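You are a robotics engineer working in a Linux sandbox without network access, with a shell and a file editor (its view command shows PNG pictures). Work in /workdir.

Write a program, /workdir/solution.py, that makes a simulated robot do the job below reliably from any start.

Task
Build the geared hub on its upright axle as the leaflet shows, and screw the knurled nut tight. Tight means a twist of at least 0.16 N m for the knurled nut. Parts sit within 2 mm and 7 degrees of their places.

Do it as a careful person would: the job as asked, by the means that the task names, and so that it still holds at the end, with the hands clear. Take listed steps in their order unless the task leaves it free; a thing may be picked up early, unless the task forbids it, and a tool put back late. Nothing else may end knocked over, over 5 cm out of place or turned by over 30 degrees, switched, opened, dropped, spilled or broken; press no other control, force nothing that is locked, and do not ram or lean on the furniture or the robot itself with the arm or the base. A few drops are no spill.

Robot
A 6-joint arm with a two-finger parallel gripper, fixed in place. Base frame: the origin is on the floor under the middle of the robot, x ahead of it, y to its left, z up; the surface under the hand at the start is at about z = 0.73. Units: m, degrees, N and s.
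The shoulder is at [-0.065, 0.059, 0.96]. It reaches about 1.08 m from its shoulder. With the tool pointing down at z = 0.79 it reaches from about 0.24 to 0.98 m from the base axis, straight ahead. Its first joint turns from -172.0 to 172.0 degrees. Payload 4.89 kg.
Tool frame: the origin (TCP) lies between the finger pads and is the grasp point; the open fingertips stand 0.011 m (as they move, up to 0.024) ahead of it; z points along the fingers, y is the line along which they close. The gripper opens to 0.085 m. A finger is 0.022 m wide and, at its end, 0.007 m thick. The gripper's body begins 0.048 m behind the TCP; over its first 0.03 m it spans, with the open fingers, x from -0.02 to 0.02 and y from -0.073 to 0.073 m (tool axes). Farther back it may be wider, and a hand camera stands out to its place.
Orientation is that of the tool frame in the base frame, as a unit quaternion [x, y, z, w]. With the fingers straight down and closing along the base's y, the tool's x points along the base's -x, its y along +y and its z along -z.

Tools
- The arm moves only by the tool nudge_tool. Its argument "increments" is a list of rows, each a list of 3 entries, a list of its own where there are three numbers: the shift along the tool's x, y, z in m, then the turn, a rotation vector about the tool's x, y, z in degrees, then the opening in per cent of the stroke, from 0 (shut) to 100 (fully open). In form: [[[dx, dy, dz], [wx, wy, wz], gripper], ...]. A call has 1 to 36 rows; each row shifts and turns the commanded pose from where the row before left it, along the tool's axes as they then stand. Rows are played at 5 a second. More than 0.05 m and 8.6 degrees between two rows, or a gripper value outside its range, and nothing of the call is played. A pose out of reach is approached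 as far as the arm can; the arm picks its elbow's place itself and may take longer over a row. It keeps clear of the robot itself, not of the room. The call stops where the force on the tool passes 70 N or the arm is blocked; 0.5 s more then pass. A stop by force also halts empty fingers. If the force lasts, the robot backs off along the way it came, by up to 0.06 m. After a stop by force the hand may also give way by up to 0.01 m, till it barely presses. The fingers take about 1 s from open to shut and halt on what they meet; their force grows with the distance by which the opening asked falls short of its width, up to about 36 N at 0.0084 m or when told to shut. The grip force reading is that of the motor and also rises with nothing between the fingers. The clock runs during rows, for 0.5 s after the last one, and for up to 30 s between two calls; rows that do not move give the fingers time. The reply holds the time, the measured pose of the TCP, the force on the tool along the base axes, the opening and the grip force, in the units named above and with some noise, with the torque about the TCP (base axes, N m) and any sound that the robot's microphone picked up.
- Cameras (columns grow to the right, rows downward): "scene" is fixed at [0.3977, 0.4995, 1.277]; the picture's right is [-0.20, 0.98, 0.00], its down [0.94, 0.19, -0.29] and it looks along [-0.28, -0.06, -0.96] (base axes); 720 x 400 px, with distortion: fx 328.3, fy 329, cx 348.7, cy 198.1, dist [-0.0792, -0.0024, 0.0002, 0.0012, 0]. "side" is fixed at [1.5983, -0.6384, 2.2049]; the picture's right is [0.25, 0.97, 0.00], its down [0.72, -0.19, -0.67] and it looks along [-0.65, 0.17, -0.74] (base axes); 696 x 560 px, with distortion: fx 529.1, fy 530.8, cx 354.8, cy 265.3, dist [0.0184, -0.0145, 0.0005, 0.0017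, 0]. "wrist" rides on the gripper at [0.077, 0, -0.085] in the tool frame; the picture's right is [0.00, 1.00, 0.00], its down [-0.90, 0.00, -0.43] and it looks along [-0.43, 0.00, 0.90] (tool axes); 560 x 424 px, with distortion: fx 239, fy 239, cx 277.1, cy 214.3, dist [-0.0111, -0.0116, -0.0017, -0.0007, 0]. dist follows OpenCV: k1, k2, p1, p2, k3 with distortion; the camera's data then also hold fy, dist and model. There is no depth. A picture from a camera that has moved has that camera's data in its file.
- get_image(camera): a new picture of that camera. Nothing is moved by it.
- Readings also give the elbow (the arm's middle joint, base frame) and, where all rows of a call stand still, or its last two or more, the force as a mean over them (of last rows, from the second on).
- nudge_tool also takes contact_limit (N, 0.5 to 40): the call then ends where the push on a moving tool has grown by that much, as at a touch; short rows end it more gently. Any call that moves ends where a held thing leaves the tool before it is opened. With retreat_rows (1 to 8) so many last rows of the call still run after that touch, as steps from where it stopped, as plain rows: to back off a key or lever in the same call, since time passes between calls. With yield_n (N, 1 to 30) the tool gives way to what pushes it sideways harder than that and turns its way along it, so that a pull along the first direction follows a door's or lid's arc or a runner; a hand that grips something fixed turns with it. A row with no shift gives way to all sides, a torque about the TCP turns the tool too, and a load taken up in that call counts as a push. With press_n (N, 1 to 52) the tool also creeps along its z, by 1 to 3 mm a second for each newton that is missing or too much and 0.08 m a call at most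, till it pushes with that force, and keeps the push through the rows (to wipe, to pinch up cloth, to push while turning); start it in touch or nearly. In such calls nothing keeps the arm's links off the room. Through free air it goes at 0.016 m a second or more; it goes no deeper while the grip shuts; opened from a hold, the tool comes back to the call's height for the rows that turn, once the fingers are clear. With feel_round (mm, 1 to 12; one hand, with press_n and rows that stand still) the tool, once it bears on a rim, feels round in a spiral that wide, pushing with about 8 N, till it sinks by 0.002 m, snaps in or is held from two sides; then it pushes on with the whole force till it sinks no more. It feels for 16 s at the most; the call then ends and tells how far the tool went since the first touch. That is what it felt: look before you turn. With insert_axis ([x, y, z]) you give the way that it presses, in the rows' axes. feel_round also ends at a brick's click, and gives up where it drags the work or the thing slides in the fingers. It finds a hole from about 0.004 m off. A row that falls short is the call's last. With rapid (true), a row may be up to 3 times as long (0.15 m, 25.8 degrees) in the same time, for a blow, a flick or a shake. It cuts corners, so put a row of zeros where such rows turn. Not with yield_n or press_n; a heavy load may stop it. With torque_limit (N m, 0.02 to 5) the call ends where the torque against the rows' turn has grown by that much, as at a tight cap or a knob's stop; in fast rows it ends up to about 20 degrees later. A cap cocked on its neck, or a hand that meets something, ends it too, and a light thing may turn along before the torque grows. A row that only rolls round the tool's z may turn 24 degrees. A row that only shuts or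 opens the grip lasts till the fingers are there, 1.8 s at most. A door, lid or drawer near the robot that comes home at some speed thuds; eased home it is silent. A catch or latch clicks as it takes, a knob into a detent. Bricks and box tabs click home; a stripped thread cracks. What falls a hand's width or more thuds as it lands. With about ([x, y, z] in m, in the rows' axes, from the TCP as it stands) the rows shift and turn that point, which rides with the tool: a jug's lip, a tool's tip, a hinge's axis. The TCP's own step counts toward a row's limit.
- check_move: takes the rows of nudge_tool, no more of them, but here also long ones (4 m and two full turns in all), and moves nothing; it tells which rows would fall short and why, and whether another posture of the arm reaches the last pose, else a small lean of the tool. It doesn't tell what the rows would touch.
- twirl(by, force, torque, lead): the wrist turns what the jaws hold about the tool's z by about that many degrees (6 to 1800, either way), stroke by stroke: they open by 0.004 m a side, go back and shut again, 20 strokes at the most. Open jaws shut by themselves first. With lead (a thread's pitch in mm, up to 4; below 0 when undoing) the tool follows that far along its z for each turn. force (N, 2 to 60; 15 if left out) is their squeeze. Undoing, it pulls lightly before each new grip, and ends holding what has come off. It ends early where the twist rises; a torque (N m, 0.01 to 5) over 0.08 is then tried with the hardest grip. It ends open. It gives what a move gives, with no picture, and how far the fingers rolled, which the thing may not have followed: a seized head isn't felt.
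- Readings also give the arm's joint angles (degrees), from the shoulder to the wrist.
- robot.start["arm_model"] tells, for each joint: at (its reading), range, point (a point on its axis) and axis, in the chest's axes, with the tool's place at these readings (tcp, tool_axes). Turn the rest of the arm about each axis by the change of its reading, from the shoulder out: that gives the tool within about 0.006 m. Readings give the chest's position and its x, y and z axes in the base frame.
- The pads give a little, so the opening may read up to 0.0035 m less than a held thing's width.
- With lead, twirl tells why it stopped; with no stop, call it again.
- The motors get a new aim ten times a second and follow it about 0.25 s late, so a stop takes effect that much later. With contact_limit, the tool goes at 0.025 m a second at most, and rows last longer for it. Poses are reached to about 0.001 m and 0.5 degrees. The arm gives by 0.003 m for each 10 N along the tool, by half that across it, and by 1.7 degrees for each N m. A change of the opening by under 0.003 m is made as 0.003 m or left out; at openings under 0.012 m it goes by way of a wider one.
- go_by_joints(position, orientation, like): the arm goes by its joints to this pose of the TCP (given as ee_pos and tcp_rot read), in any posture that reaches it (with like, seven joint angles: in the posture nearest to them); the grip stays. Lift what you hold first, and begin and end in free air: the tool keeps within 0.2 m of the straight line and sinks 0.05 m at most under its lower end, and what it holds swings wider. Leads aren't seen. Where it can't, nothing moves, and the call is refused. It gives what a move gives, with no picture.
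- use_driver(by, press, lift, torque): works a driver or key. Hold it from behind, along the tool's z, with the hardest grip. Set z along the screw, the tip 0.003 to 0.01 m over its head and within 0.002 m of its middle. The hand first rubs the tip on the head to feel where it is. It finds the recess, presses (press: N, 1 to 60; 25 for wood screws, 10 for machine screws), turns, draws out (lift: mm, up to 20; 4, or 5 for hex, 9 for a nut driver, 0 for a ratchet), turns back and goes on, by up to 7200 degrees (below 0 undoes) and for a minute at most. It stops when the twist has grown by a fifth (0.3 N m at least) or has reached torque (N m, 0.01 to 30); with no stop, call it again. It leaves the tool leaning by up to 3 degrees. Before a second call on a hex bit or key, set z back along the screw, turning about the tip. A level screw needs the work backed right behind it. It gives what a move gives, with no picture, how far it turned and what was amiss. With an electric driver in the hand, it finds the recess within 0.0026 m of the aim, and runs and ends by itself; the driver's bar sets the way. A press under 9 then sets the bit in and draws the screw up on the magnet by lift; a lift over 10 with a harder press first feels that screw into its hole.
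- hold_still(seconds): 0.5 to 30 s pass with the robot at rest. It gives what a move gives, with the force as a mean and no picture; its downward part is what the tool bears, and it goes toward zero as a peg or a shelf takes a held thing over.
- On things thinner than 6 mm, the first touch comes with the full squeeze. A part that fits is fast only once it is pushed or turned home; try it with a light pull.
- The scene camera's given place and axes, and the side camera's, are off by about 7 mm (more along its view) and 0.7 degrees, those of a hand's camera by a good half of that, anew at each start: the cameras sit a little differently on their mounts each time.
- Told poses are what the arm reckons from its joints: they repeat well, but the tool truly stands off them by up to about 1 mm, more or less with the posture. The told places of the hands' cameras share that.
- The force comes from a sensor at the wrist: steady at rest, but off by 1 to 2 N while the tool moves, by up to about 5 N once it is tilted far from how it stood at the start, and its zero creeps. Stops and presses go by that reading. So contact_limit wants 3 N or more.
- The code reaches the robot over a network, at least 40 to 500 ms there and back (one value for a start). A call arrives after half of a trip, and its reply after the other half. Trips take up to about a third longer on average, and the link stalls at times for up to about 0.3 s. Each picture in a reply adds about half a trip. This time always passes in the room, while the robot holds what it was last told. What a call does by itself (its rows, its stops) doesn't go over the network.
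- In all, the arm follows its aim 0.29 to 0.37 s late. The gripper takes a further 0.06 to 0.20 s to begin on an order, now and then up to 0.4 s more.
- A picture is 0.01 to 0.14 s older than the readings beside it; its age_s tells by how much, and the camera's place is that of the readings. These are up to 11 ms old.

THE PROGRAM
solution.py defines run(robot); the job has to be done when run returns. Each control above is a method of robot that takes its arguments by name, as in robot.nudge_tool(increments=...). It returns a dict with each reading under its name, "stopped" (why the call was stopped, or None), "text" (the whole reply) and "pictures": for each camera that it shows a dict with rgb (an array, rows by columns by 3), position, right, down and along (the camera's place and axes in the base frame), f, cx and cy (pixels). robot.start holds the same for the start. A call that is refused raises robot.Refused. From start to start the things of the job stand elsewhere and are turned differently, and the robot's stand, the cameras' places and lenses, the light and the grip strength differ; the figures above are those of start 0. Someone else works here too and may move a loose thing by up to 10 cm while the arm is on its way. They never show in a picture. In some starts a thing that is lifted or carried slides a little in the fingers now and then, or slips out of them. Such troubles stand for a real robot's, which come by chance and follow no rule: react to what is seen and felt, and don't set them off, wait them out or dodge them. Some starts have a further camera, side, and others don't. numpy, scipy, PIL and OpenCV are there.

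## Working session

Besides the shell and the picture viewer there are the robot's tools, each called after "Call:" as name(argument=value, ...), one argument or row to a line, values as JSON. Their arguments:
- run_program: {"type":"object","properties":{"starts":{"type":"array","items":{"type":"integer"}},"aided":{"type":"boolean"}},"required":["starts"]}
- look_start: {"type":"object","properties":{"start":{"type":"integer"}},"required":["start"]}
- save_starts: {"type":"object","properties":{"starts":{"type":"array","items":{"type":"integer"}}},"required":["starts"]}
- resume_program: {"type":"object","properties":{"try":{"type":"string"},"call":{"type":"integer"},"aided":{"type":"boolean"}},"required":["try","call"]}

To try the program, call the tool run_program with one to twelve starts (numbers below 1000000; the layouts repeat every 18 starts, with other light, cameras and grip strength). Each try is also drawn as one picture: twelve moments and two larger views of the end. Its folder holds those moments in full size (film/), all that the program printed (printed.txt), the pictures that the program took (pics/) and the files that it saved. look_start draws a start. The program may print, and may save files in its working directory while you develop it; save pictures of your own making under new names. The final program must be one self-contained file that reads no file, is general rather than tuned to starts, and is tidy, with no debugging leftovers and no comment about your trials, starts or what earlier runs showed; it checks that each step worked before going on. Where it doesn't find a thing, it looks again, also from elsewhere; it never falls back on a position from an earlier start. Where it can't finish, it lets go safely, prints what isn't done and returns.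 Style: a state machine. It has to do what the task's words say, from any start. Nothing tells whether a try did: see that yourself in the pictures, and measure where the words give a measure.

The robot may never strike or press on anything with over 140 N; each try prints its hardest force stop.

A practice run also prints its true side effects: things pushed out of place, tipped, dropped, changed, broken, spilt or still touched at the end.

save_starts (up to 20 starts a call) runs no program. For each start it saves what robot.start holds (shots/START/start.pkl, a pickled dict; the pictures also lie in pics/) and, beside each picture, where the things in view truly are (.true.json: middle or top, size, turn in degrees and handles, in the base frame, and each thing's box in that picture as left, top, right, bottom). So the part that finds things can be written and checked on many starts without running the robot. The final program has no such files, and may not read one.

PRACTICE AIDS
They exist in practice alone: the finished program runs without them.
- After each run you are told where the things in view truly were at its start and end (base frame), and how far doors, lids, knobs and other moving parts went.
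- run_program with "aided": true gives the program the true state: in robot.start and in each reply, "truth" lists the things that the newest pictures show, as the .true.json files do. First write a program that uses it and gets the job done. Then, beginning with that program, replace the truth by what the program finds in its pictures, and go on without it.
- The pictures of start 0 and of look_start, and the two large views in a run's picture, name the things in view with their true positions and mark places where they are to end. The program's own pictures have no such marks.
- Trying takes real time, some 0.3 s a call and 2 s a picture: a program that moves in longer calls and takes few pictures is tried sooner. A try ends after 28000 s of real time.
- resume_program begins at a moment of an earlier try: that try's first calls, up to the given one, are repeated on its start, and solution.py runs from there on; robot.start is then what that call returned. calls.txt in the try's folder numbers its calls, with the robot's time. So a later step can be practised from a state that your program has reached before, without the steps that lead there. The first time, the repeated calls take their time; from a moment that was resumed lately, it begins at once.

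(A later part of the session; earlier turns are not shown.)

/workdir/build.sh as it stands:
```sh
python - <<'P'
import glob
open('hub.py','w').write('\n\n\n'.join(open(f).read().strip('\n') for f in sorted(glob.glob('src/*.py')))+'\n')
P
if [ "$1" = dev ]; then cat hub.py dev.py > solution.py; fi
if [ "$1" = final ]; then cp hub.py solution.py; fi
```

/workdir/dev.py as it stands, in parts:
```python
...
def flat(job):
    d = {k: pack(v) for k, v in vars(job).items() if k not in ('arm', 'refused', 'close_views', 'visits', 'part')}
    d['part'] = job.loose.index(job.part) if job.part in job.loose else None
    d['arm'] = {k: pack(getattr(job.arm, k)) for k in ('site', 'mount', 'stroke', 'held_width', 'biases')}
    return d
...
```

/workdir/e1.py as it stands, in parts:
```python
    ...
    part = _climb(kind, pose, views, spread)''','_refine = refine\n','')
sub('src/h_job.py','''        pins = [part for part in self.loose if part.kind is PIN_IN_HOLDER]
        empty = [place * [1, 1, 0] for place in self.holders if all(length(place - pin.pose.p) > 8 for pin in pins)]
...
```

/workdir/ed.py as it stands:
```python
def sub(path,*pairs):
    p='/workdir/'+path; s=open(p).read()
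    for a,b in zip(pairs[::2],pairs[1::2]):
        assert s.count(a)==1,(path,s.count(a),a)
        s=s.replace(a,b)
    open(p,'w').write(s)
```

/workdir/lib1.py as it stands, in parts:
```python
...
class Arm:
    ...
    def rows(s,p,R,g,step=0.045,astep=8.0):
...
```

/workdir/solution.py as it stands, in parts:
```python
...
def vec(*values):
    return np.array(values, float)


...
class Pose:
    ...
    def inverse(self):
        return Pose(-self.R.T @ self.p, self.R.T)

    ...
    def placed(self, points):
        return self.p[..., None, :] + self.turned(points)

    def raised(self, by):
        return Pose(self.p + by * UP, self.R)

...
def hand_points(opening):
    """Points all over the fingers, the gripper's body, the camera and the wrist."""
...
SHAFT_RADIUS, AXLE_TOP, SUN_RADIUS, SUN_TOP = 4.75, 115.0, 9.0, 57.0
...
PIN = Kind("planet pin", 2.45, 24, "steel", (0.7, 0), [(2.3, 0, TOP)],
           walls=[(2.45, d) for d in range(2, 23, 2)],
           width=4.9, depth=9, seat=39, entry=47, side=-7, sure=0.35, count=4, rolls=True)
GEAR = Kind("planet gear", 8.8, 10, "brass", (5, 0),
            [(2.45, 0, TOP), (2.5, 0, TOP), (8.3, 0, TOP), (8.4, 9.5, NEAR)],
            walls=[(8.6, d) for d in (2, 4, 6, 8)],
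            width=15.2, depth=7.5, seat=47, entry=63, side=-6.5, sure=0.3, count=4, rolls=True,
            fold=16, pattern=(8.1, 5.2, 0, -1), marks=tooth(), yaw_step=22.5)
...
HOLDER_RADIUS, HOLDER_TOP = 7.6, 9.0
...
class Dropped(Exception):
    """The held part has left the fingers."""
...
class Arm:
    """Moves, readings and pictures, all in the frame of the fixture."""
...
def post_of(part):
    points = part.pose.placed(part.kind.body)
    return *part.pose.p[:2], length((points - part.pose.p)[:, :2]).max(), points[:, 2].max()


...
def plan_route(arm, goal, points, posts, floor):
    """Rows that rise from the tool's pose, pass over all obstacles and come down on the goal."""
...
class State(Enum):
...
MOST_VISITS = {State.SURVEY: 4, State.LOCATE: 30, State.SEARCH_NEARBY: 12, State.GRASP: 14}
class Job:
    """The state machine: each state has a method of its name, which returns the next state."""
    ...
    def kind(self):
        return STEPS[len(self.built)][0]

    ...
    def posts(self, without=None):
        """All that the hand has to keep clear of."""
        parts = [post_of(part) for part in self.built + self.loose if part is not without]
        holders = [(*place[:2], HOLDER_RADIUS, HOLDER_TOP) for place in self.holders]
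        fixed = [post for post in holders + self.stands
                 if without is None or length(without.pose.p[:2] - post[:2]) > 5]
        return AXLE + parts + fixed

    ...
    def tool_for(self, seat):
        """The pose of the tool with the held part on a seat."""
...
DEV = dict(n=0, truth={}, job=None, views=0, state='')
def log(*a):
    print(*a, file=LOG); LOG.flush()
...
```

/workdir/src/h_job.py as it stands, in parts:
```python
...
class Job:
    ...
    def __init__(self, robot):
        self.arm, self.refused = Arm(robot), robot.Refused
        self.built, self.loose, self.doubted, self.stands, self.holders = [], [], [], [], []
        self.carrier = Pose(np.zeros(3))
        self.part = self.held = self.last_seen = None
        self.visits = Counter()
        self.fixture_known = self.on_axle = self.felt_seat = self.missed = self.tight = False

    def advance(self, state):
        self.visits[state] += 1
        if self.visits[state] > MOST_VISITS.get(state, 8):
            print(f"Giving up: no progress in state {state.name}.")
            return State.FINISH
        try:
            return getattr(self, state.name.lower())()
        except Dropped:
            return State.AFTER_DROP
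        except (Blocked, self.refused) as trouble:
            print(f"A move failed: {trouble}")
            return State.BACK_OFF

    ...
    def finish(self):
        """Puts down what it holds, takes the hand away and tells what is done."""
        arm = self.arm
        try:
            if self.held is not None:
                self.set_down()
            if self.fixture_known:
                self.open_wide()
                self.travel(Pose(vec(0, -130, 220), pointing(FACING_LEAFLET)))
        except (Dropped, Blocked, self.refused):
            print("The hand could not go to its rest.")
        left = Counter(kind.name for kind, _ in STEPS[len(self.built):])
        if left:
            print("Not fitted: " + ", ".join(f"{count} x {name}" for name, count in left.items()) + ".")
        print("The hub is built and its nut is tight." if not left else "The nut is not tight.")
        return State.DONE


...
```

```bash
cd /workdir; for r in 121 110 116 117; do grep RESULT runs/036_start$r/log.txt | sed "s/RESULT //; s/'//g; s/AFTER_: 1, //; s/CARRY: 1//" | cut -c1-120; done | sort | uniq -c; grep -h "from stand \[-\?[0-9]" runs/036_*/log.txt | grep -v "lean [0-2]\.[0-9] " | sed 's/  located //; s/spin [^ ]* //; s/ yaw.*//' | cut -c1-140 | head -60
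```

```text
     16 ok cage plate {SEARCH: 1, LOCATE: 2, GRASP: 2, SET_DO: 1, }
      8 ok cross clutch {SEARCH: 1, LOCATE: 2, GRASP: 2, SET_DO: 1, }
      6 ok dust cover {SEARCH: 1, LOCATE: 1, GRASP: 1, }
     22 ok dust cover {SEARCH: 1, LOCATE: 2, GRASP: 2, SET_DO: 1, }
      1 ok red bearing {AFTER_: 2, SEARCH: 2, LOCATE: 3, GRASP: 3, SET_DO: 1, }
      4 ok red bearing {SEARCH: 1, LOCATE: 1, GRASP: 1, }
     14 ok red bearing {SEARCH: 1, LOCATE: 2, GRASP: 2, SET_DO: 1, }
      1 ok red bearing {SEARCH: 1, LOCATE: 3, GRASP: 3, SET_DO: 2, }
dust cover [217.84, 26.36, 7.91] lean 19.5 score 0.50 way -11 from stand [-8] TRUE [218.1, 27.2, 8.8] tilt 20
dust cover [194.04, 44.8, 7.75] lean 20.4 score 0.48 way 114 from stand [111] TRUE [194.2, 46.3, 9.8] tilt 20
dust cover [203.71, 12.05, 7.95] lean 20.2 score 0.64 way -82 from stand [-78] TRUE [204.0, 13.2, 9.8] tilt 20
dust cover [183.72, 32.11, 7.96] lean 20.8 score 0.61 way 166 from stand [169] TRUE [183.1, 33.3, 9.8] tilt 20
dust cover [223.9, 37.1, 6.3] lean 14.0 score 0.64 way 14 from stand [19] TRUE [224.1, 38.1, 7.8] tilt 14
dust cover [182.29, 33.61, 7.64] lean 19.5 score 0.63 way 165 from stand [165] TRUE [182.1, 35.3, 8.8] tilt 19
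dust cover [197.99, 44.63, 8.26] lean 20.5 score 0.59 way 92 from stand [98] TRUE [198.2, 46.3, 9.8] tilt 21
cage plate [-126.83, -17.89, 10.91] lean 20.9 score 0.56 way 61 from stand [63] TRUE [-127.1, -16.3, 11.8] tilt 20
cage plate [-122.65, -41.54, 10.38] lean 18.3 score 0.70 way -69 from stand [-66] TRUE [-122.2, -40.3, 10.8] tilt 18
cage plate [-140.79, -38.75, 10.46] lean 18.0 score 0.69 way -127 from stand [-127] TRUE [-141.2, -38.2, 10.8] tilt 18
cage plate [-129.87, -33.87, 11.25] lean 21.4 score 0.70 way -89 from stand [-89] TRUE [-130.2, -33.3, 11.8] tilt 21
cross clutch [-142.36, 78.13, 9.38] lean 26.1 score 0.48 way 126 from stand [149] TRUE [-142.7, 79.8, 9.8] tilt 26
red bearing [-131.51, -127.75, 10.01] lean 30.8 score 0.63 way -93 from stand [-94, -95] TRUE [-131.6, -127.3, 10.8] tilt 28
red bearing [-116.27, -114.3, 9.24] lean 26.8 score 0.74 way -0 from stand [-1, 0] TRUE [-115.5, -113.3, 10.8] tilt 27
red bearing [-128.08, -105.81, 9.8] lean 31.8 score 0.58 way 73 from stand [74, 75] TRUE [-127.5, -104.3, 10.8] tilt 29
dust cover [185.49, 41.8, 7.71] lean 19.4 score 0.56 way 146 from stand [140] TRUE [185.1, 42.6, 7.2] tilt 161
dust cover [215.51, 35.11, 8.34] lean 20.3 score 0.63 way 16 from stand [18] TRUE [216.1, 35.6, 8.2] tilt 159
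dust cover [220.86, 40.92, 6.56] lean 15.2 score 0.67 way 27 from stand [28] TRUE [221.1, 41.6, 6.2] tilt 165
dust cover [215.1, 21.69, 8.2] lean 19.4 score 0.63 way -27 from stand [-28] TRUE [216.1, 21.6, 8.2] tilt 160
cage plate [-141.74, -19.05, 10.82] lean 20.0 score 0.71 way 151 from stand [154] TRUE [-141.9, -18.3, 10.2] tilt 20
cage plate [-122.15, -10.88, 10.35] lean 19.3 score 0.69 way 57 from stand [62] TRUE [-121.9, -10.3, 10.2] tilt 19
cage plate [-122.55, -38.41, 10.89] lean 20.0 score 0.54 way -61 from stand [-62] TRUE [-121.9, -38.3, 10.2] tilt 20
cage plate [-139.18, -7.41, 9.98] lean 18.6 score 0.70 way 116 from stand [118] TRUE [-138.9, -7.3, 9.2] tilt 18
cross clutch [-138.91, 68.11, 10.98] lean 26.1 score 0.54 way -167 from stand [-168] TRUE [-138.9, 68.7, 10.2] tilt 27
red bearing [-114.68, -110.89, 9.19] lean 27.9 score 0.53 way 12 from stand [15] TRUE [-114.0, -110.3, 8.2] tilt 26
red bearing [-134.19, -106.01, 9.76] lean 29.3 score 0.59 way 117 from stand [116] TRUE [-134.0, -105.3, 9.2] tilt 29
red bearing [-126.82, -124.28, 9.96] lean 29.9 score 0.61 way -70 from stand [-72] TRUE [-126.0, -124.3, 9.2] tilt 29
red bearing [-137.54, -112.2, 9.93] lean 30.5 score 0.66 way 159 from stand [161] TRUE [-138.0, -111.3, 9.2] tilt 30
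red bearing [-143.23, -114.11, 9.25] lean 27.8 score 0.45 way 177 from stand [177] TRUE [-143.0, -113.3, 9.2] tilt 28
dust cover [186.77, 43.02, 7.82] lean 19.8 score 0.54 way 137 from stand [136] TRUE [185.8, 42.5, 7.6] tilt 19
dust cover [216.68, 27.95, 8.14] lean 20.2 score 0.62 way -10 from stand [-8] TRUE [216.2, 26.3, 8.6] tilt 20
dust cover [189.63, 15.4, 7.96] lean 19.8 score 0.54 way -121 from stand [-125] TRUE [188.7, 14.2, 7.6] tilt 19
dust cover [218.59, 35.59, 7.5] lean 18.9 score 0.64 way 15 from stand [16] TRUE [218.3, 34.1, 7.6] tilt 19
dust cover [185.78, 33.74, 8.54] lean 22.4 score 0.62 way 166 from stand [166] TRUE [184.4, 32.6, 8.6] tilt 22
cage plate [-125.25, -15.01, 10.78] lean 20.5 score 0.66 way 62 from stand [64] TRUE [-125.2, -16.2, 10.6] tilt 20
cage plate [-120.15, -18.93, 10.64] lean 19.8 score 0.66 way 31 from stand [32] TRUE [-120.2, -19.7, 10.6] tilt 20
cage plate [-142.1, -44.15, 9.14] lean 15.7 score 0.72 way -127 from stand [-122] TRUE [-142.1, -46.0, 9.6] tilt 16
cage plate [-122.1, -50.05, 8.94] lean 14.9 score 0.72 way -69 from stand [-72] TRUE [-122.3, -51.6, 8.6] tilt 15
red bearing [-138.77, -113.56, 9.7] lean 29.5 score 0.76 way 166 from stand [171] TRUE [-139.8, -114.5, 9.6] tilt 29
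red bearing [-113.92, -124.04, 9.25] lean 26.4 score 0.67 way -27 from stand [-29] TRUE [-114.3, -125.8, 8.6] tilt 25
red bearing [-116.74, -114.76, 9.49] lean 28.9 score 0.65 way 1 from stand [1] TRUE [-117.2, -115.9, 9.6] tilt 27
red bearing [-130.38, -128.58, 9.98] lean 31.0 score 0.65 way -94 from stand [-92] TRUE [-131.3, -130.1, 9.6] tilt 28
dust cover [217.69, 29.16, 7.96] lean 19.5 score 0.57 way -2 from stand [-1] TRUE [218.5, 28.8, 8.1] tilt 20
dust cover [189.37, 39.85, 8.54] lean 21.5 score 0.64 way 130 from stand [136] TRUE [189.6, 39.5, 9.1] tilt 22
dust cover [194.76, 15.02, 8.93] lean 21.3 score 0.66 way -112 from stand [-110] TRUE [195.2, 14.0, 9.1] tilt 21
dust cover [176.83, 36.96, 6.71] lean 14.9 score 0.66 way 168 from stand [162] TRUE [176.8, 36.7, 7.1] tilt 15
dust cover [219.03, 31.4, 7.76] lean 18.6 score 0.66 way 12 from stand [6] TRUE [219.2, 30.9, 8.1] tilt 19
dust cover [185.71, 29.62, 8.55] lean 21.8 score 0.61 way -179 from stand [179] TRUE [186.0, 28.9, 9.1] tilt 22
cage plate [-132.22, -47.32, 9.67] lean 16.1 score 0.72 way -97 from stand [-95] TRUE [-131.6, -47.7, 10.1] tilt 16
cage plate [-112.8, -16.1, 10.08] lean 18.0 score 0.63 way 23 from stand [27] TRUE [-111.8, -16.6, 10.1] tilt 18
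cage plate [-118.14, -19.41, 10.74] lean 20.4 score 0.48 way 27 from stand [24] TRUE [-117.4, -20.9, 11.1] tilt 20
cage plate [-121.69, -14.92, 10.96] lean 20.4 score 0.70 way 50 from stand [50] TRUE [-121.0, -15.9, 11.1] tilt 20
cross clutch [-146.12, 68.3, 9.19] lean 24.9 score 0.29 way -142 from stand [-173] TRUE [-146.3, 67.6, 9.1] tilt 26
red bearing [-118.98, -125.88, 9.87] lean 28.1 score 0.62 way -45 from stand [-45] TRUE [-118.3, -127.6, 9.1] tilt 26
red bearing [-135.69, -131.32, 9.34] lean 26.0 score 0.59 way -105 from stand [-108] TRUE [-135.3, -131.9, 9.1] tilt 25
red bearing [-143.92, -108.04, 9.55] lean 26.8 score 0.61 way 151 from stand [155] TRUE [-143.7, -109.2, 10.1] tilt 27
red bearing [-143.06, -105.08, 9.25] lean 28.2 score 0.60 way 140 from stand [144] TRUE [-143.0, -105.7, 9.1] tilt 154
```

```bash
cd /workdir && python - <<'E'
from ed import sub
sub('src/h_job.py','''        self.arm, self.refused = Arm(robot), robot.Refused
''','''        self.arm, self.troubles = Arm(robot), (Blocked, robot.Refused, ValueError, cv2.error)
''','''        except (Blocked, self.refused) as trouble:
            print(f"A move failed: {trouble}")
''','''        except self.troubles as trouble:
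            print(f"Trouble in state {state.name}: {trouble}")
''','''        except (Dropped, Blocked, self.refused):
''','''        except (Dropped, *self.troubles):
''')
sub('dev.py',"('arm', 'refused',","('arm', 'refused', 'troubles',")
E
sh build.sh final; python -c "import solution"; awk 'length>112{print FILENAME":"FNR": "length}' solution.py; cp solution.py clean_v1.py; wc solution.py
```

```text
 1605  9616 76441 solution.py
```

Call:
run_program(
  starts=[5001,5002,5003,5004,5005,5006,5007,5008],
)

```text
start 5001: the program ran to its end; ended at 1384 s after 785 calls; force stops 0; side effects: none; picture: runs/037_start5001/film.png
truly, at the start (base frame, m): red bearing middle [0.125, 0.595, 0.753], turned 0.0 degrees; planet cage middle [-0.057, 0.648, 0.749], turned 139.0 degrees; planet gear middle [0.399, 0.521, 0.735], turned -36.0 degrees; planet gear middle [0.435, 0.51, 0.735], turned 77.0 degrees; planet gear middle [0.327, 0.546, 0.747], turned 117.0 degrees; planet gear middle [0.637, 0.651, 0.747], turned 143.0 degrees; cage plate middle [0.125, 0.685, 0.753], turned 0.0 degrees; gear ring middle [0.053, 0.556, 0.754], turned -51.0 degrees; cross clutch middle [0.125, 0.78, 0.753], turned 0.0 degrees; hub shell middle [-0.143, 0.795, 0.769], turned 15.0 degrees; blue bearing middle [0.439, 0.647, 0.746], turned -74.0 degrees; dust cover middle [0.455, 0.74, 0.753], turned 0.0 degrees; axle sleeve middle [0.623, 0.732, 0.746], turned -91.0 degrees; knurled nut middle [0.36, 0.671, 0.747], turned 156.0 degrees; hub axle middle [0.255, 0.71, 0.799], turned 0.0 degrees; hub gear parts board middle [0.255, 0.69, 0.741], turned 0.0 degrees
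truly, at the end (base frame, m): red bearing middle [0.255, 0.71, 0.771], turned -1.0 degrees; planet cage middle [0.255, 0.71, 0.782], turned 179.0 degrees; cage plate middle [0.256, 0.71, 0.802], turned 0.0 degrees; gear ring middle [0.255, 0.709, 0.791], turned -46.0 degrees; cross clutch middle [0.255, 0.71, 0.809], turned -1.0 degrees; hub shell middle [0.255, 0.71, 0.799], turned 24.0 degrees; blue bearing middle [0.255, 0.71, 0.826], turned -76.0 degrees; dust cover middle [0.255, 0.71, 0.832], turned -7.0 degrees; axle sleeve middle [0.255, 0.71, 0.84], turned -173.0 degrees; knurled nut middle [0.255, 0.71, 0.849], turned 174.0 degrees; hub axle middle [0.255, 0.71, 0.799], turned 0.0 degrees; hub gear parts board middle [0.255, 0.69, 0.741], turned 0.0 degrees; hub gear leaflet middle [0.332, 0.992, 0.863], turned -6.0 degrees
The red bearing is in place.
The planet cage is in place.
The planet pin slipped out of the fingers.
The planet pin is in place.
The planet pin is in place.
The planet pin is in place.
The planet pin is in place.
The planet gear is in place.
The planet gear is in place.
The planet gear is in place.
The planet gear is in place.
The cage plate is in place.
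The gear ring is in place.
The cross clutch is in place.
The hub shell is in place.
The blue bearing is in place.
The dust cover is in place.
The axle sleeve is in place.
The knurled nut is in place.
The hub is built and its nut is tight.

start 5002: the program ran to its end; ended at 1339 s after 857 calls; force stops 0; side effects: none; picture: runs/037_start5002/film.png
truly, at the start (base frame, m): red bearing middle [0.438, 0.474, 0.753], turned -45.0 degrees; planet cage middle [0.487, 0.721, 0.749], turned 88.0 degrees; planet pin middle [0.612, 0.286, 0.754], turned -45.0 degrees; planet gear middle [0.442, 0.527, 0.747], turned -58.0 degrees; planet gear middle [0.732, 0.48, 0.747], turned 138.0 degrees; planet gear middle [0.723, 0.521, 0.747], turned 165.0 degrees; planet gear middle [0.888, 0.263, 0.747], turned -136.0 degrees; cage plate middle [0.502, 0.537, 0.753], turned -45.0 degrees; gear ring middle [0.289, 0.622, 0.754], turned 104.0 degrees; cross clutch middle [0.569, 0.605, 0.753], turned -45.0 degrees; hub shell middle [0.329, 0.723, 0.769], turned -62.0 degrees; blue bearing middle [0.769, 0.432, 0.746], turned -39.0 degrees; dust cover middle [0.774, 0.343, 0.753], turned -45.0 degrees; axle sleeve middle [0.905, 0.298, 0.746], turned 80.0 degrees; knurled nut middle [0.811, 0.384, 0.747], turned 64.0 degrees
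truly, at the end (base frame, m): red bearing middle [0.612, 0.463, 0.771], turned -45.0 degrees; planet cage middle [0.612, 0.463, 0.782], turned 134.0 degrees; planet gear middle [0.601, 0.475, 0.794], turned -150.0 degrees; cage plate middle [0.612, 0.463, 0.802], turned -46.0 degrees; gear ring middle [0.612, 0.463, 0.791], turned 104.0 degrees; cross clutch middle [0.612, 0.463, 0.809], turned -45.0 degrees; hub shell middle [0.612, 0.463, 0.799], turned -45.0 degrees; dust cover middle [0.612, 0.463, 0.833], turned -52.0 degrees; axle sleeve middle [0.612, 0.464, 0.84], turned -63.0 degrees; knurled nut middle [0.612, 0.463, 0.849], turned 88.0 degrees; hub axle middle [0.612, 0.463, 0.799], turned -45.0 degrees; hub gear parts board middle [0.598, 0.449, 0.741], turned -45.0 degrees; hub gear leaflet middle [0.755, 0.713, 0.863], turned -46.0 degrees
The red bearing is in place.
The planet cage is in place.
The planet pin slipped out of the fingers.
The planet pin is in place.
The planet pin is in place.
The planet pin is in place.
The planet pin is in place.
The planet gear is in place.
The planet gear is in place.
The planet gear is in place.
The planet gear is in place.
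The cage plate is in place.
The gear ring is in place.
The cross clutch is in place.
The hub shell is in place.
The blue bearing is in place.
The dust cover is in place.
The axle sleeve is in place.
The knurled nut is in place.
The hub is built and its nut is tight.

start 5003: the program ran to its end; ended at 1379 s after 913 calls; force stops 0; side effects: none; picture: runs/037_start5003/film.png
truly, at the start (base frame, m): red bearing middle [0.175, 0.595, 0.753], turned 0.0 degrees; planet cage middle [0.035, 0.854, 0.746], turned 19.0 degrees; planet pin middle [0.43, 0.585, 0.754], turned 0.0 degrees; planet gear middle [0.53, 0.552, 0.747], turned -12.0 degrees; planet pin middle [0.48, 0.585, 0.754], turned 0.0 degrees; planet gear middle [0.614, 0.54, 0.747], turned -46.0 degrees; planet pin middle [0.53, 0.585, 0.754], turned 0.0 degrees; planet gear middle [0.358, 0.835, 0.747], turned 56.0 degrees; planet pin middle [0.58, 0.585, 0.754], turned 0.0 degrees; planet gear middle [0.565, 0.685, 0.747], turned 167.0 degrees; cage plate middle [0.175, 0.685, 0.753], turned 0.0 degrees; gear ring middle [0.241, 0.819, 0.754], turned -6.0 degrees; cross clutch middle [0.175, 0.78, 0.753], turned 0.0 degrees; hub shell middle [-0.067, 0.769, 0.769], turned 159.0 degrees; blue bearing middle [0.402, 0.53, 0.742], turned -10.0 degrees; dust cover middle [0.505, 0.74, 0.753], turned 0.0 degrees
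truly, at the end (base frame, m): red bearing middle [0.305, 0.71, 0.771], turned 0.0 degrees; planet cage middle [0.306, 0.71, 0.782], turned 0.0 degrees; planet gear middle [0.322, 0.71, 0.794], turned 147.0 degrees; cage plate middle [0.305, 0.71, 0.802], turned 1.0 degrees; gear ring middle [0.305, 0.71, 0.791], turned 0.0 degrees; cross clutch middle [0.305, 0.71, 0.809], turned 0.0 degrees; hub shell middle [0.306, 0.71, 0.799], turned 152.0 degrees; blue bearing middle [0.306, 0.71, 0.826], turned -14.0 degrees; dust cover middle [0.306, 0.71, 0.832], turned -5.0 degrees; axle sleeve middle [0.305, 0.71, 0.84], turned 115.0 degrees; knurled nut middle [0.305, 0.71, 0.849], turned -65.0 degrees; hub axle middle [0.305, 0.71, 0.799], turned 0.0 degrees; hub gear parts board middle [0.305, 0.69, 0.741], turned 0.0 degrees; hub gear leaflet middle [0.305, 0.96, 0.863], turned 0.0 degrees
The red bearing is in place.
The planet cage is in place.
The planet pin is in place.
The planet pin is in place.
The planet pin is in place.
The planet pin is in place.
The planet gear is in place.
The planet gear is in place.
The planet gear is in place.
The planet gear is in place.
The cage plate is in place.
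The gear ring is in place.
The cross clutch is in place.
The hub shell is in place.
The blue bearing is in place.
The dust cover is in place.
The axle sleeve is in place.
The knurled nut is in place.
The hub is built and its nut is tight.

start 5004: the program ran to its end; ended at 1235 s after 793 calls; force stops 0; side effects: none; picture: runs/037_start5004/film.png
truly, at the start (base frame, m): red bearing middle [0.075, 0.495, 0.753], turned 0.0 degrees; planet cage middle [-0.029, 0.43, 0.747], turned -112.0 degrees; planet pin middle [0.33, 0.485, 0.754], turned 0.0 degrees; planet gear middle [0.181, 0.487, 0.747], turned -161.0 degrees; planet pin middle [0.38, 0.485, 0.754], turned 0.0 degrees; planet gear middle [0.234, 0.454, 0.747], turned -157.0 degrees; planet pin middle [0.43, 0.485, 0.754], turned 0.0 degrees; planet gear middle [0.481, 0.426, 0.738], turned -26.0 degrees; planet pin middle [0.48, 0.485, 0.754], turned 0.0 degrees; planet gear middle [0.515, 0.722, 0.747], turned -18.0 degrees; cage plate middle [0.075, 0.585, 0.753], turned 0.0 degrees; gear ring middle [-0.063, 0.744, 0.754], turned 24.0 degrees; cross clutch middle [0.075, 0.68, 0.753], turned 0.0 degrees; hub shell middle [-0.139, 0.551, 0.769], turned -153.0 degrees; blue bearing middle [0.526, 0.465, 0.746], turned -57.0 degrees; dust cover middle [0.405, 0.64, 0.753], turned 0.0 degrees
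truly, at the end (base frame, m): red bearing middle [0.205, 0.61, 0.771], turned -1.0 degrees; planet cage middle [0.205, 0.61, 0.782], turned -90.0 degrees; planet gear middle [0.205, 0.626, 0.794], turned 11.0 degrees; planet gear middle [0.189, 0.609, 0.794], turned 124.0 degrees; planet gear middle [0.222, 0.61, 0.794], turned 59.0 degrees; planet gear middle [0.206, 0.594, 0.794], turned -10.0 degrees; cage plate middle [0.205, 0.61, 0.802], turned 2.0 degrees; gear ring middle [0.206, 0.61, 0.791], turned 29.0 degrees; cross clutch middle [0.205, 0.61, 0.809], turned -1.0 degrees; hub shell middle [0.205, 0.61, 0.799], turned -157.0 degrees; blue bearing middle [0.205, 0.61, 0.826], turned -59.0 degrees; dust cover middle [0.205, 0.61, 0.832], turned -6.0 degrees; axle sleeve middle [0.205, 0.61, 0.84], turned -142.0 degrees; knurled nut middle [0.205, 0.61, 0.849], turned -176.0 degrees; hub axle middle [0.205, 0.61, 0.799], turned 0.0 degrees; hub gear parts board middle [0.205, 0.59, 0.741], turned 0.0 degrees
The red bearing is in place.
The planet cage is in place.
The planet pin is in place.
The planet pin is in place.
The planet pin is in place.
The planet pin is in place.
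The planet gear is in place.
The planet gear is in place.
The planet gear is in place.
The planet gear is in place.
The cage plate is in place.
The gear ring is in place.
The cross clutch is in place.
The hub shell is in place.
The blue bearing is in place.
The dust cover is in place.
The axle sleeve is in place.
The knurled nut is in place.
The hub is built and its nut is tight.

start 5005: the program ran to its end; ended at 1448 s after 872 calls; force stops 0; side effects: none; picture: runs/037_start5005/film.png
truly, at the start (base frame, m): red bearing middle [0.175, 0.695, 0.753], turned 0.0 degrees; planet cage middle [0.337, 0.681, 0.749], turned 99.0 degrees; planet gear middle [0.636, 0.622, 0.735], turned -176.0 degrees; planet pin middle [0.53, 0.685, 0.754], turned 0.0 degrees; planet gear middle [0.555, 0.66, 0.747], turned -26.0 degrees; planet pin middle [0.58, 0.685, 0.754], turned 0.0 degrees; planet gear middle [0.674, 0.686, 0.747], turned -31.0 degrees; cage plate middle [0.175, 0.785, 0.753], turned 0.0 degrees; gear ring middle [0.061, 0.7, 0.754], turned 117.0 degrees; cross clutch middle [0.175, 0.88, 0.753], turned 0.0 degrees; hub shell middle [0.038, 0.882, 0.769], turned -78.0 degrees; blue bearing middle [0.25, 0.899, 0.746], turned -125.0 degrees; dust cover middle [0.505, 0.84, 0.753], turned 0.0 degrees; knurled nut middle [0.408, 0.929, 0.747], turned -57.0 degrees
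truly, at the end (base frame, m): red bearing middle [0.305, 0.81, 0.771], turned 60.0 degrees; planet cage middle [0.305, 0.81, 0.782], turned 179.0 degrees; cage plate middle [0.305, 0.809, 0.802], turned -1.0 degrees; gear ring middle [0.305, 0.809, 0.791], turned 119.0 degrees; cross clutch middle [0.305, 0.81, 0.809], turned -2.0 degrees; hub shell middle [0.305, 0.81, 0.799], turned -78.0 degrees; blue bearing middle [0.305, 0.81, 0.826], turned -127.0 degrees; dust cover middle [0.305, 0.81, 0.832], turned -7.0 degrees; axle sleeve middle [0.305, 0.81, 0.84], turned -157.0 degrees; knurled nut middle [0.305, 0.81, 0.849], turned -43.0 degrees; hub axle middle [0.305, 0.81, 0.799], turned 0.0 degrees; hub gear parts board middle [0.305, 0.79, 0.741], turned 0.0 degrees; hub gear leaflet middle [0.252, 1.093, 0.863], turned -2.0 degrees
The red bearing is in place.
The planet cage is in place.
The planet pin is in place.
The planet pin is in place.
The planet pin is in place.
The planet pin is in place.
The planet gear is in place.
The planet gear is in place.
The planet gear is in place.
The planet gear is in place.
The cage plate is in place.
The gear ring is in place.
The cross clutch is in place.
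The hub shell is in place.
The blue bearing is in place.
The dust cover is in place.
The axle sleeve is in place.
The knurled nut is in place.
The hub is built and its nut is tight.

start 5006: the program ran to its end; ended at 1301 s after 759 calls; force stops 0; side effects: none; picture: runs/037_start5006/film.png
truly, at the start (base frame, m): red bearing middle [0.075, 0.595, 0.753], turned 0.0 degrees; planet cage middle [0.15, 0.588, 0.749], turned 126.0 degrees; planet gear middle [0.394, 0.637, 0.747], turned 50.0 degrees; planet gear middle [0.44, 0.616, 0.747], turned -14.0 degrees; planet gear middle [0.319, 0.733, 0.747], turned 99.0 degrees; cage plate middle [0.075, 0.685, 0.753], turned 0.0 degrees; gear ring middle [-0.009, 0.655, 0.754], turned -84.0 degrees; cross clutch middle [0.075, 0.78, 0.753], turned 0.0 degrees; hub shell middle [-0.071, 0.779, 0.769], turned -4.0 degrees; blue bearing middle [0.483, 0.557, 0.746], turned -90.0 degrees; dust cover middle [0.405, 0.74, 0.753], turned 0.0 degrees; axle sleeve middle [0.537, 0.667, 0.746], turned -58.0 degrees; knurled nut middle [0.532, 0.528, 0.742], turned 42.0 degrees; rim plug middle [-0.276, 0.567, 0.752], turned 0.0 degrees; blue nipple driver middle [-0.29, 0.708, 0.796], turned 0.0 degrees; rim plug middle [-0.276, 0.603, 0.752], turned 0.0 degrees
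truly, at the end (base frame, m): red bearing middle [0.205, 0.71, 0.771], turned 0.0 degrees; planet cage middle [0.205, 0.71, 0.782], turned 89.0 degrees; cage plate middle [0.206, 0.71, 0.802], turned -1.0 degrees; gear ring middle [0.205, 0.71, 0.791], turned -83.0 degrees; cross clutch middle [0.206, 0.71, 0.809], turned 0.0 degrees; hub shell middle [0.205, 0.71, 0.799], turned -1.0 degrees; blue bearing middle [0.205, 0.71, 0.826], turned -93.0 degrees; dust cover middle [0.205, 0.71, 0.833], turned -8.0 degrees; axle sleeve middle [0.205, 0.71, 0.84], turned -143.0 degrees; knurled nut middle [0.205, 0.71, 0.849], turned 74.0 degrees; hub axle middle [0.205, 0.71, 0.799], turned 0.0 degrees; hub gear parts board middle [0.205, 0.69, 0.741], turned 0.0 degrees; hub gear leaflet middle [0.159, 0.99, 0.863], turned 3.0 degrees
The red bearing is in place.
The planet cage is in place.
The planet pin is in place.
The planet pin is in place.
The planet pin is in place.
The planet pin is in place.
The planet gear is in place.
The planet gear is in place.
The planet gear is in place.
The planet gear is in place.
The cage plate is in place.
The gear ring is in place.
The cross clutch is in place.
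The hub shell is in place.
The blue bearing is in place.
The dust cover is in place.
The axle sleeve is in place.
The knurled nut is in place.
The hub is built and its nut is tight.

start 5007: the program ran to its end; ended at 1476 s after 793 calls; force stops 0; side effects: none; picture: runs/037_start5007/film.png
truly, at the start (base frame, m): red bearing middle [0.075, 0.595, 0.753], turned 0.0 degrees; planet cage middle [-0.116, 0.582, 0.749], turned 87.0 degrees; planet pin middle [0.33, 0.585, 0.754], turned 0.0 degrees; planet gear middle [0.478, 0.844, 0.747], turned 119.0 degrees; planet pin middle [0.38, 0.585, 0.754], turned 0.0 degrees; planet gear middle [0.358, 0.677, 0.747], turned 34.0 degrees; planet pin middle [0.43, 0.585, 0.754], turned 0.0 degrees; planet gear middle [0.263, 0.553, 0.747], turned -5.0 degrees; planet pin middle [0.48, 0.585, 0.754], turned 0.0 degrees; planet gear middle [0.536, 0.663, 0.747], turned -44.0 degrees; cage plate middle [0.075, 0.685, 0.753], turned 0.0 degrees; gear ring middle [0.003, 0.608, 0.754], turned 29.0 degrees; cross clutch middle [0.075, 0.78, 0.753], turned 0.0 degrees; hub shell middle [-0.131, 0.709, 0.769], turned -19.0 degrees; blue bearing middle [0.453, 0.521, 0.734], turned -38.0 degrees; dust cover middle [0.405, 0.74, 0.753], turned 0.0 degrees
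truly, at the end (base frame, m): red bearing middle [0.205, 0.71, 0.771], turned 0.0 degrees; planet cage middle [0.205, 0.71, 0.782], turned 89.0 degrees; planet gear middle [0.205, 0.694, 0.794], turned 32.0 degrees; planet gear middle [0.189, 0.71, 0.794], turned -104.0 degrees; cage plate middle [0.205, 0.71, 0.802], turned 0.0 degrees; gear ring middle [0.205, 0.71, 0.791], turned 29.0 degrees; cross clutch middle [0.205, 0.71, 0.809], turned 0.0 degrees; hub shell middle [0.205, 0.71, 0.799], turned -1.0 degrees; blue bearing middle [0.205, 0.71, 0.826], turned -41.0 degrees; dust cover middle [0.205, 0.71, 0.832], turned -5.0 degrees; axle sleeve middle [0.205, 0.71, 0.84], turned -50.0 degrees; knurled nut middle [0.205, 0.71, 0.849], turned -79.0 degrees; hub axle middle [0.205, 0.71, 0.799], turned 0.0 degrees; hub gear parts board middle [0.205, 0.69, 0.741], turned 0.0 degrees; hub gear leaflet middle [0.225, 0.987, 0.863], turned 3.0 degrees
The red bearing is in place.
The planet cage is in place.
The planet pin is in place.
The planet pin is in place.
The planet pin is in place.
The planet pin is in place.
The planet gear is in place.
The planet gear is in place.
The planet gear is in place.
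The planet gear is in place.
The cage plate is in place.
The gear ring is in place.
The cross clutch is in place.
The hub shell is in place.
The blue bearing is in place.
The dust cover is in place.
The axle sleeve is in place.
The knurled nut is in place.
The hub is built and its nut is tight.

start 5008: the program ran to its end; ended at 1385 s after 832 calls; force stops 0; side effects: none; picture: runs/037_start5008/film.png
truly, at the start (base frame, m): red bearing middle [0.025, 0.595, 0.753], turned 0.0 degrees; planet cage middle [-0.091, 0.524, 0.745], turned 42.0 degrees; planet gear middle [0.111, 0.548, 0.747], turned -53.0 degrees; planet gear middle [0.389, 0.626, 0.747], turned 82.0 degrees; planet gear middle [0.404, 0.838, 0.747], turned 30.0 degrees; planet gear middle [0.452, 0.775, 0.747], turned 24.0 degrees; cage plate middle [0.025, 0.685, 0.753], turned 0.0 degrees; gear ring middle [-0.05, 0.743, 0.754], turned 85.0 degrees; cross clutch middle [0.025, 0.78, 0.753], turned 0.0 degrees; hub shell middle [-0.151, 0.709, 0.769], turned 47.0 degrees; blue bearing middle [0.148, 0.799, 0.746], turned -86.0 degrees; dust cover middle [0.355, 0.74, 0.753], turned 0.0 degrees; axle sleeve middle [0.501, 0.654, 0.746], turned 58.0 degrees; knurled nut middle [0.032, 0.736, 0.747], turned -85.0 degrees; hub axle middle [0.155, 0.71, 0.799], turned 0.0 degrees; hub gear parts board middle [0.155, 0.69, 0.741], turned 0.0 degrees
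truly, at the end (base frame, m): red bearing middle [0.155, 0.71, 0.771], turned 0.0 degrees; planet cage middle [0.155, 0.71, 0.782], turned 90.0 degrees; planet gear middle [0.155, 0.726, 0.794], turned -103.0 degrees; planet gear middle [0.155, 0.694, 0.794], turned 34.0 degrees; cage plate middle [0.155, 0.71, 0.802], turned -1.0 degrees; gear ring middle [0.155, 0.71, 0.791], turned 90.0 degrees; cross clutch middle [0.155, 0.71, 0.809], turned -1.0 degrees; hub shell middle [0.155, 0.71, 0.799], turned 49.0 degrees; blue bearing middle [0.156, 0.71, 0.826], turned -58.0 degrees; dust cover middle [0.155, 0.71, 0.832], turned -6.0 degrees; axle sleeve middle [0.155, 0.711, 0.84], turned -6.0 degrees; knurled nut middle [0.155, 0.71, 0.849], turned -65.0 degrees; hub axle middle [0.155, 0.71, 0.799], turned 0.0 degrees; hub gear parts board middle [0.155, 0.69, 0.741], turned 0.0 degrees; hub gear leaflet middle [0.079, 0.983, 0.863], turned -3.0 degrees
The red bearing is in place.
The planet cage is in place.
The planet pin is in place.
The planet pin is in place.
The planet pin is in place.
The planet pin is in place.
The planet gear is in place.
The planet gear is in place.
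The planet gear is in place.
The planet gear is in place.
The cage plate is in place.
The gear ring is in place.
The cross clutch is in place.
The hub shell slipped out of the fingers.
The hub shell is in place.
The blue bearing is in place.
The dust cover is in place.
The axle sleeve is in place.
The knurled nut is in place.
The hub is built and its nut is tight.
```

```bash
cd /workdir; cmp solution.py clean_v1.py && ls runs/037_start5008 | head; grep -n -i "twirl" runs/037_start5008/calls.txt | cut -c1-260; grep -h "twirl" runs/034_start113/log.txt | cut -c1-420
```

```text
calls.txt
film
film.png
pics
printed.txt
solution.py
821:821 1280.1 s twirl
822:822 1343.0 s twirl
823:823 1370.7 s twirl
      #824 t1133 twirl by=1800 lead=1 torqu=0.24 [0.15, -0.19, 131.48] [-80.5, -0.0] w38.9 F [0.9, 0.2, -0.8] Mz 0.0 fingers rolled: 1070.0 strokes: 7
      #825 t1195 twirl by=1800 lead=1 torqu=0.24 [0.25, 0.51, 129.88] [-80.5, -0.1] w38.9 F [0.7, -0.1, -1.0] Mz 0.01 fingers rolled: 900.0 strokes: 6
      #826 t1221 twirl by=1800 lead=1 torqu=0.24 [0.55, 0.21, 129.98] [-10.8, -0.6] w38.4 F [1.1, -0.3, -1.3] Mz -0.01 fingers rolled: 148.0 strokes: 3 stopped: the twist at the wrist rose to the torque asked for
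```

View /workdir/runs/037_start5008/film.png

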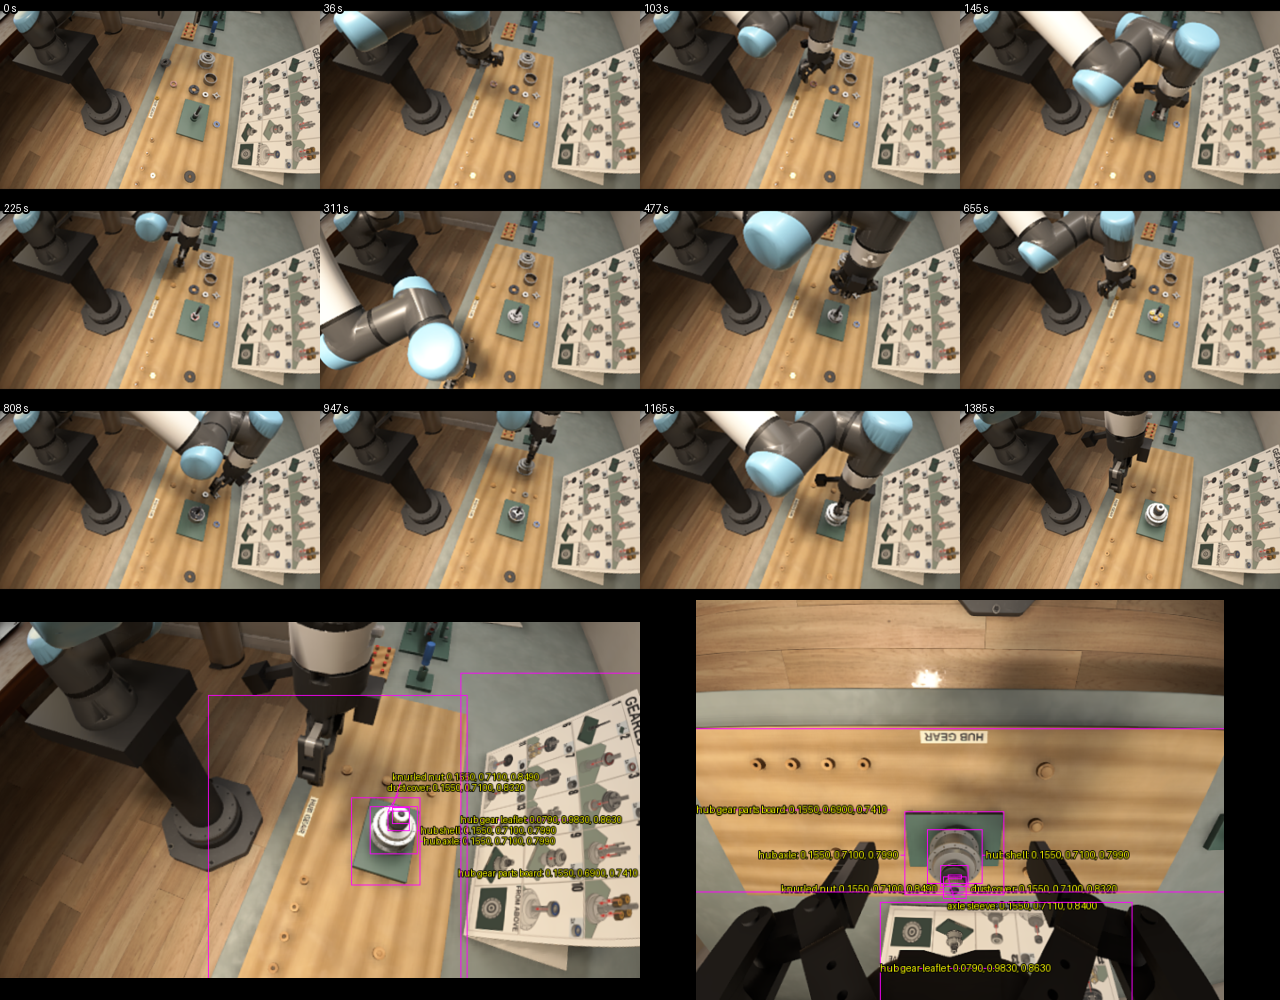

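```bash
cd /workdir && cat > stress4.py <<'E'

# practice only: lets pins and gears fall on their way, to try the recovery
_carry, _verify = Job.carry, Job.verify
S4 = dict(n=0)
def carry(self):
    arm, step = self.arm, len(self.built)
    dice = S4.setdefault('dice', np.random.default_rng(int(arm.first_view.image.sum()) % 100000))
    if S4['n']: log('RESULT ok', self.kind.name, dict((k.name[:6], v) for k, v in self.visits.items())); S4['n'] = 0
    if self.kind in (PIN, GEAR) and dice.uniform() < (0.72 if self.kind is PIN else 0.55):
        self.visits.clear(); S4['n'] = 1
        goal = self.tool_for(self.seat).raised(AXLE_TOP + 10 - self.kind.seat)
        points = np.r_[hand_points(arm.opening), self.held.placed(self.kind.body)]
        floor = max([HOLDER_TOP + 15] + [post_of(part)[3] for part in self.loose])
        route = plan_route(arm, goal, points, self.posts(), floor)
        k = min(int(dice.uniform(0.15, 1.05) * len(route)) + 1, 32)
        poses = (route + [goal] * 8)[:k + 3]; rows = []
        for i, (last, pose) in enumerate(zip([arm.tool] + poses, poses)):
            s = last.inverse() @ pose
            rows.append([(s.p / 1e3).tolist(), Rotation.from_matrix(s.R).as_rotvec(degrees=True).tolist(), 0 if i < k - 1 else min(100, (self.kind.width + 20) / .85)])
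        arm.reading = arm.robot.nudge_tool(increments=rows)
        arm.held_width = None; arm.stroke = rows[-1][2]
        log('  forced drop in row', k, 'of', len(route))
        raise Dropped()
    return _carry(self)
def verify(self):
    state = _verify(self)
    return State.DONE if len(self.built) == 10 else state
Job.carry, Job.verify = carry, verify
MOST_VISITS[State.SURVEY] = 3
_sn = Job.search_nearby
def search_nearby(self):
    state = _sn(self); inv = self.arm.site.inverse()
    log('  all', [(np.round(inv.placed(1e3 * vec(*t['centre'])[None])[0]).astype(int).tolist(), t['tilt']) for t in DEV.get('now') or [] if t['name'] == self.kind.name])
    return state
Job.search_nearby = search_nearby
E
sh build.sh dev; cat stress4.py >> solution.py; python -c "import solution"
```

```text
(no output)
```

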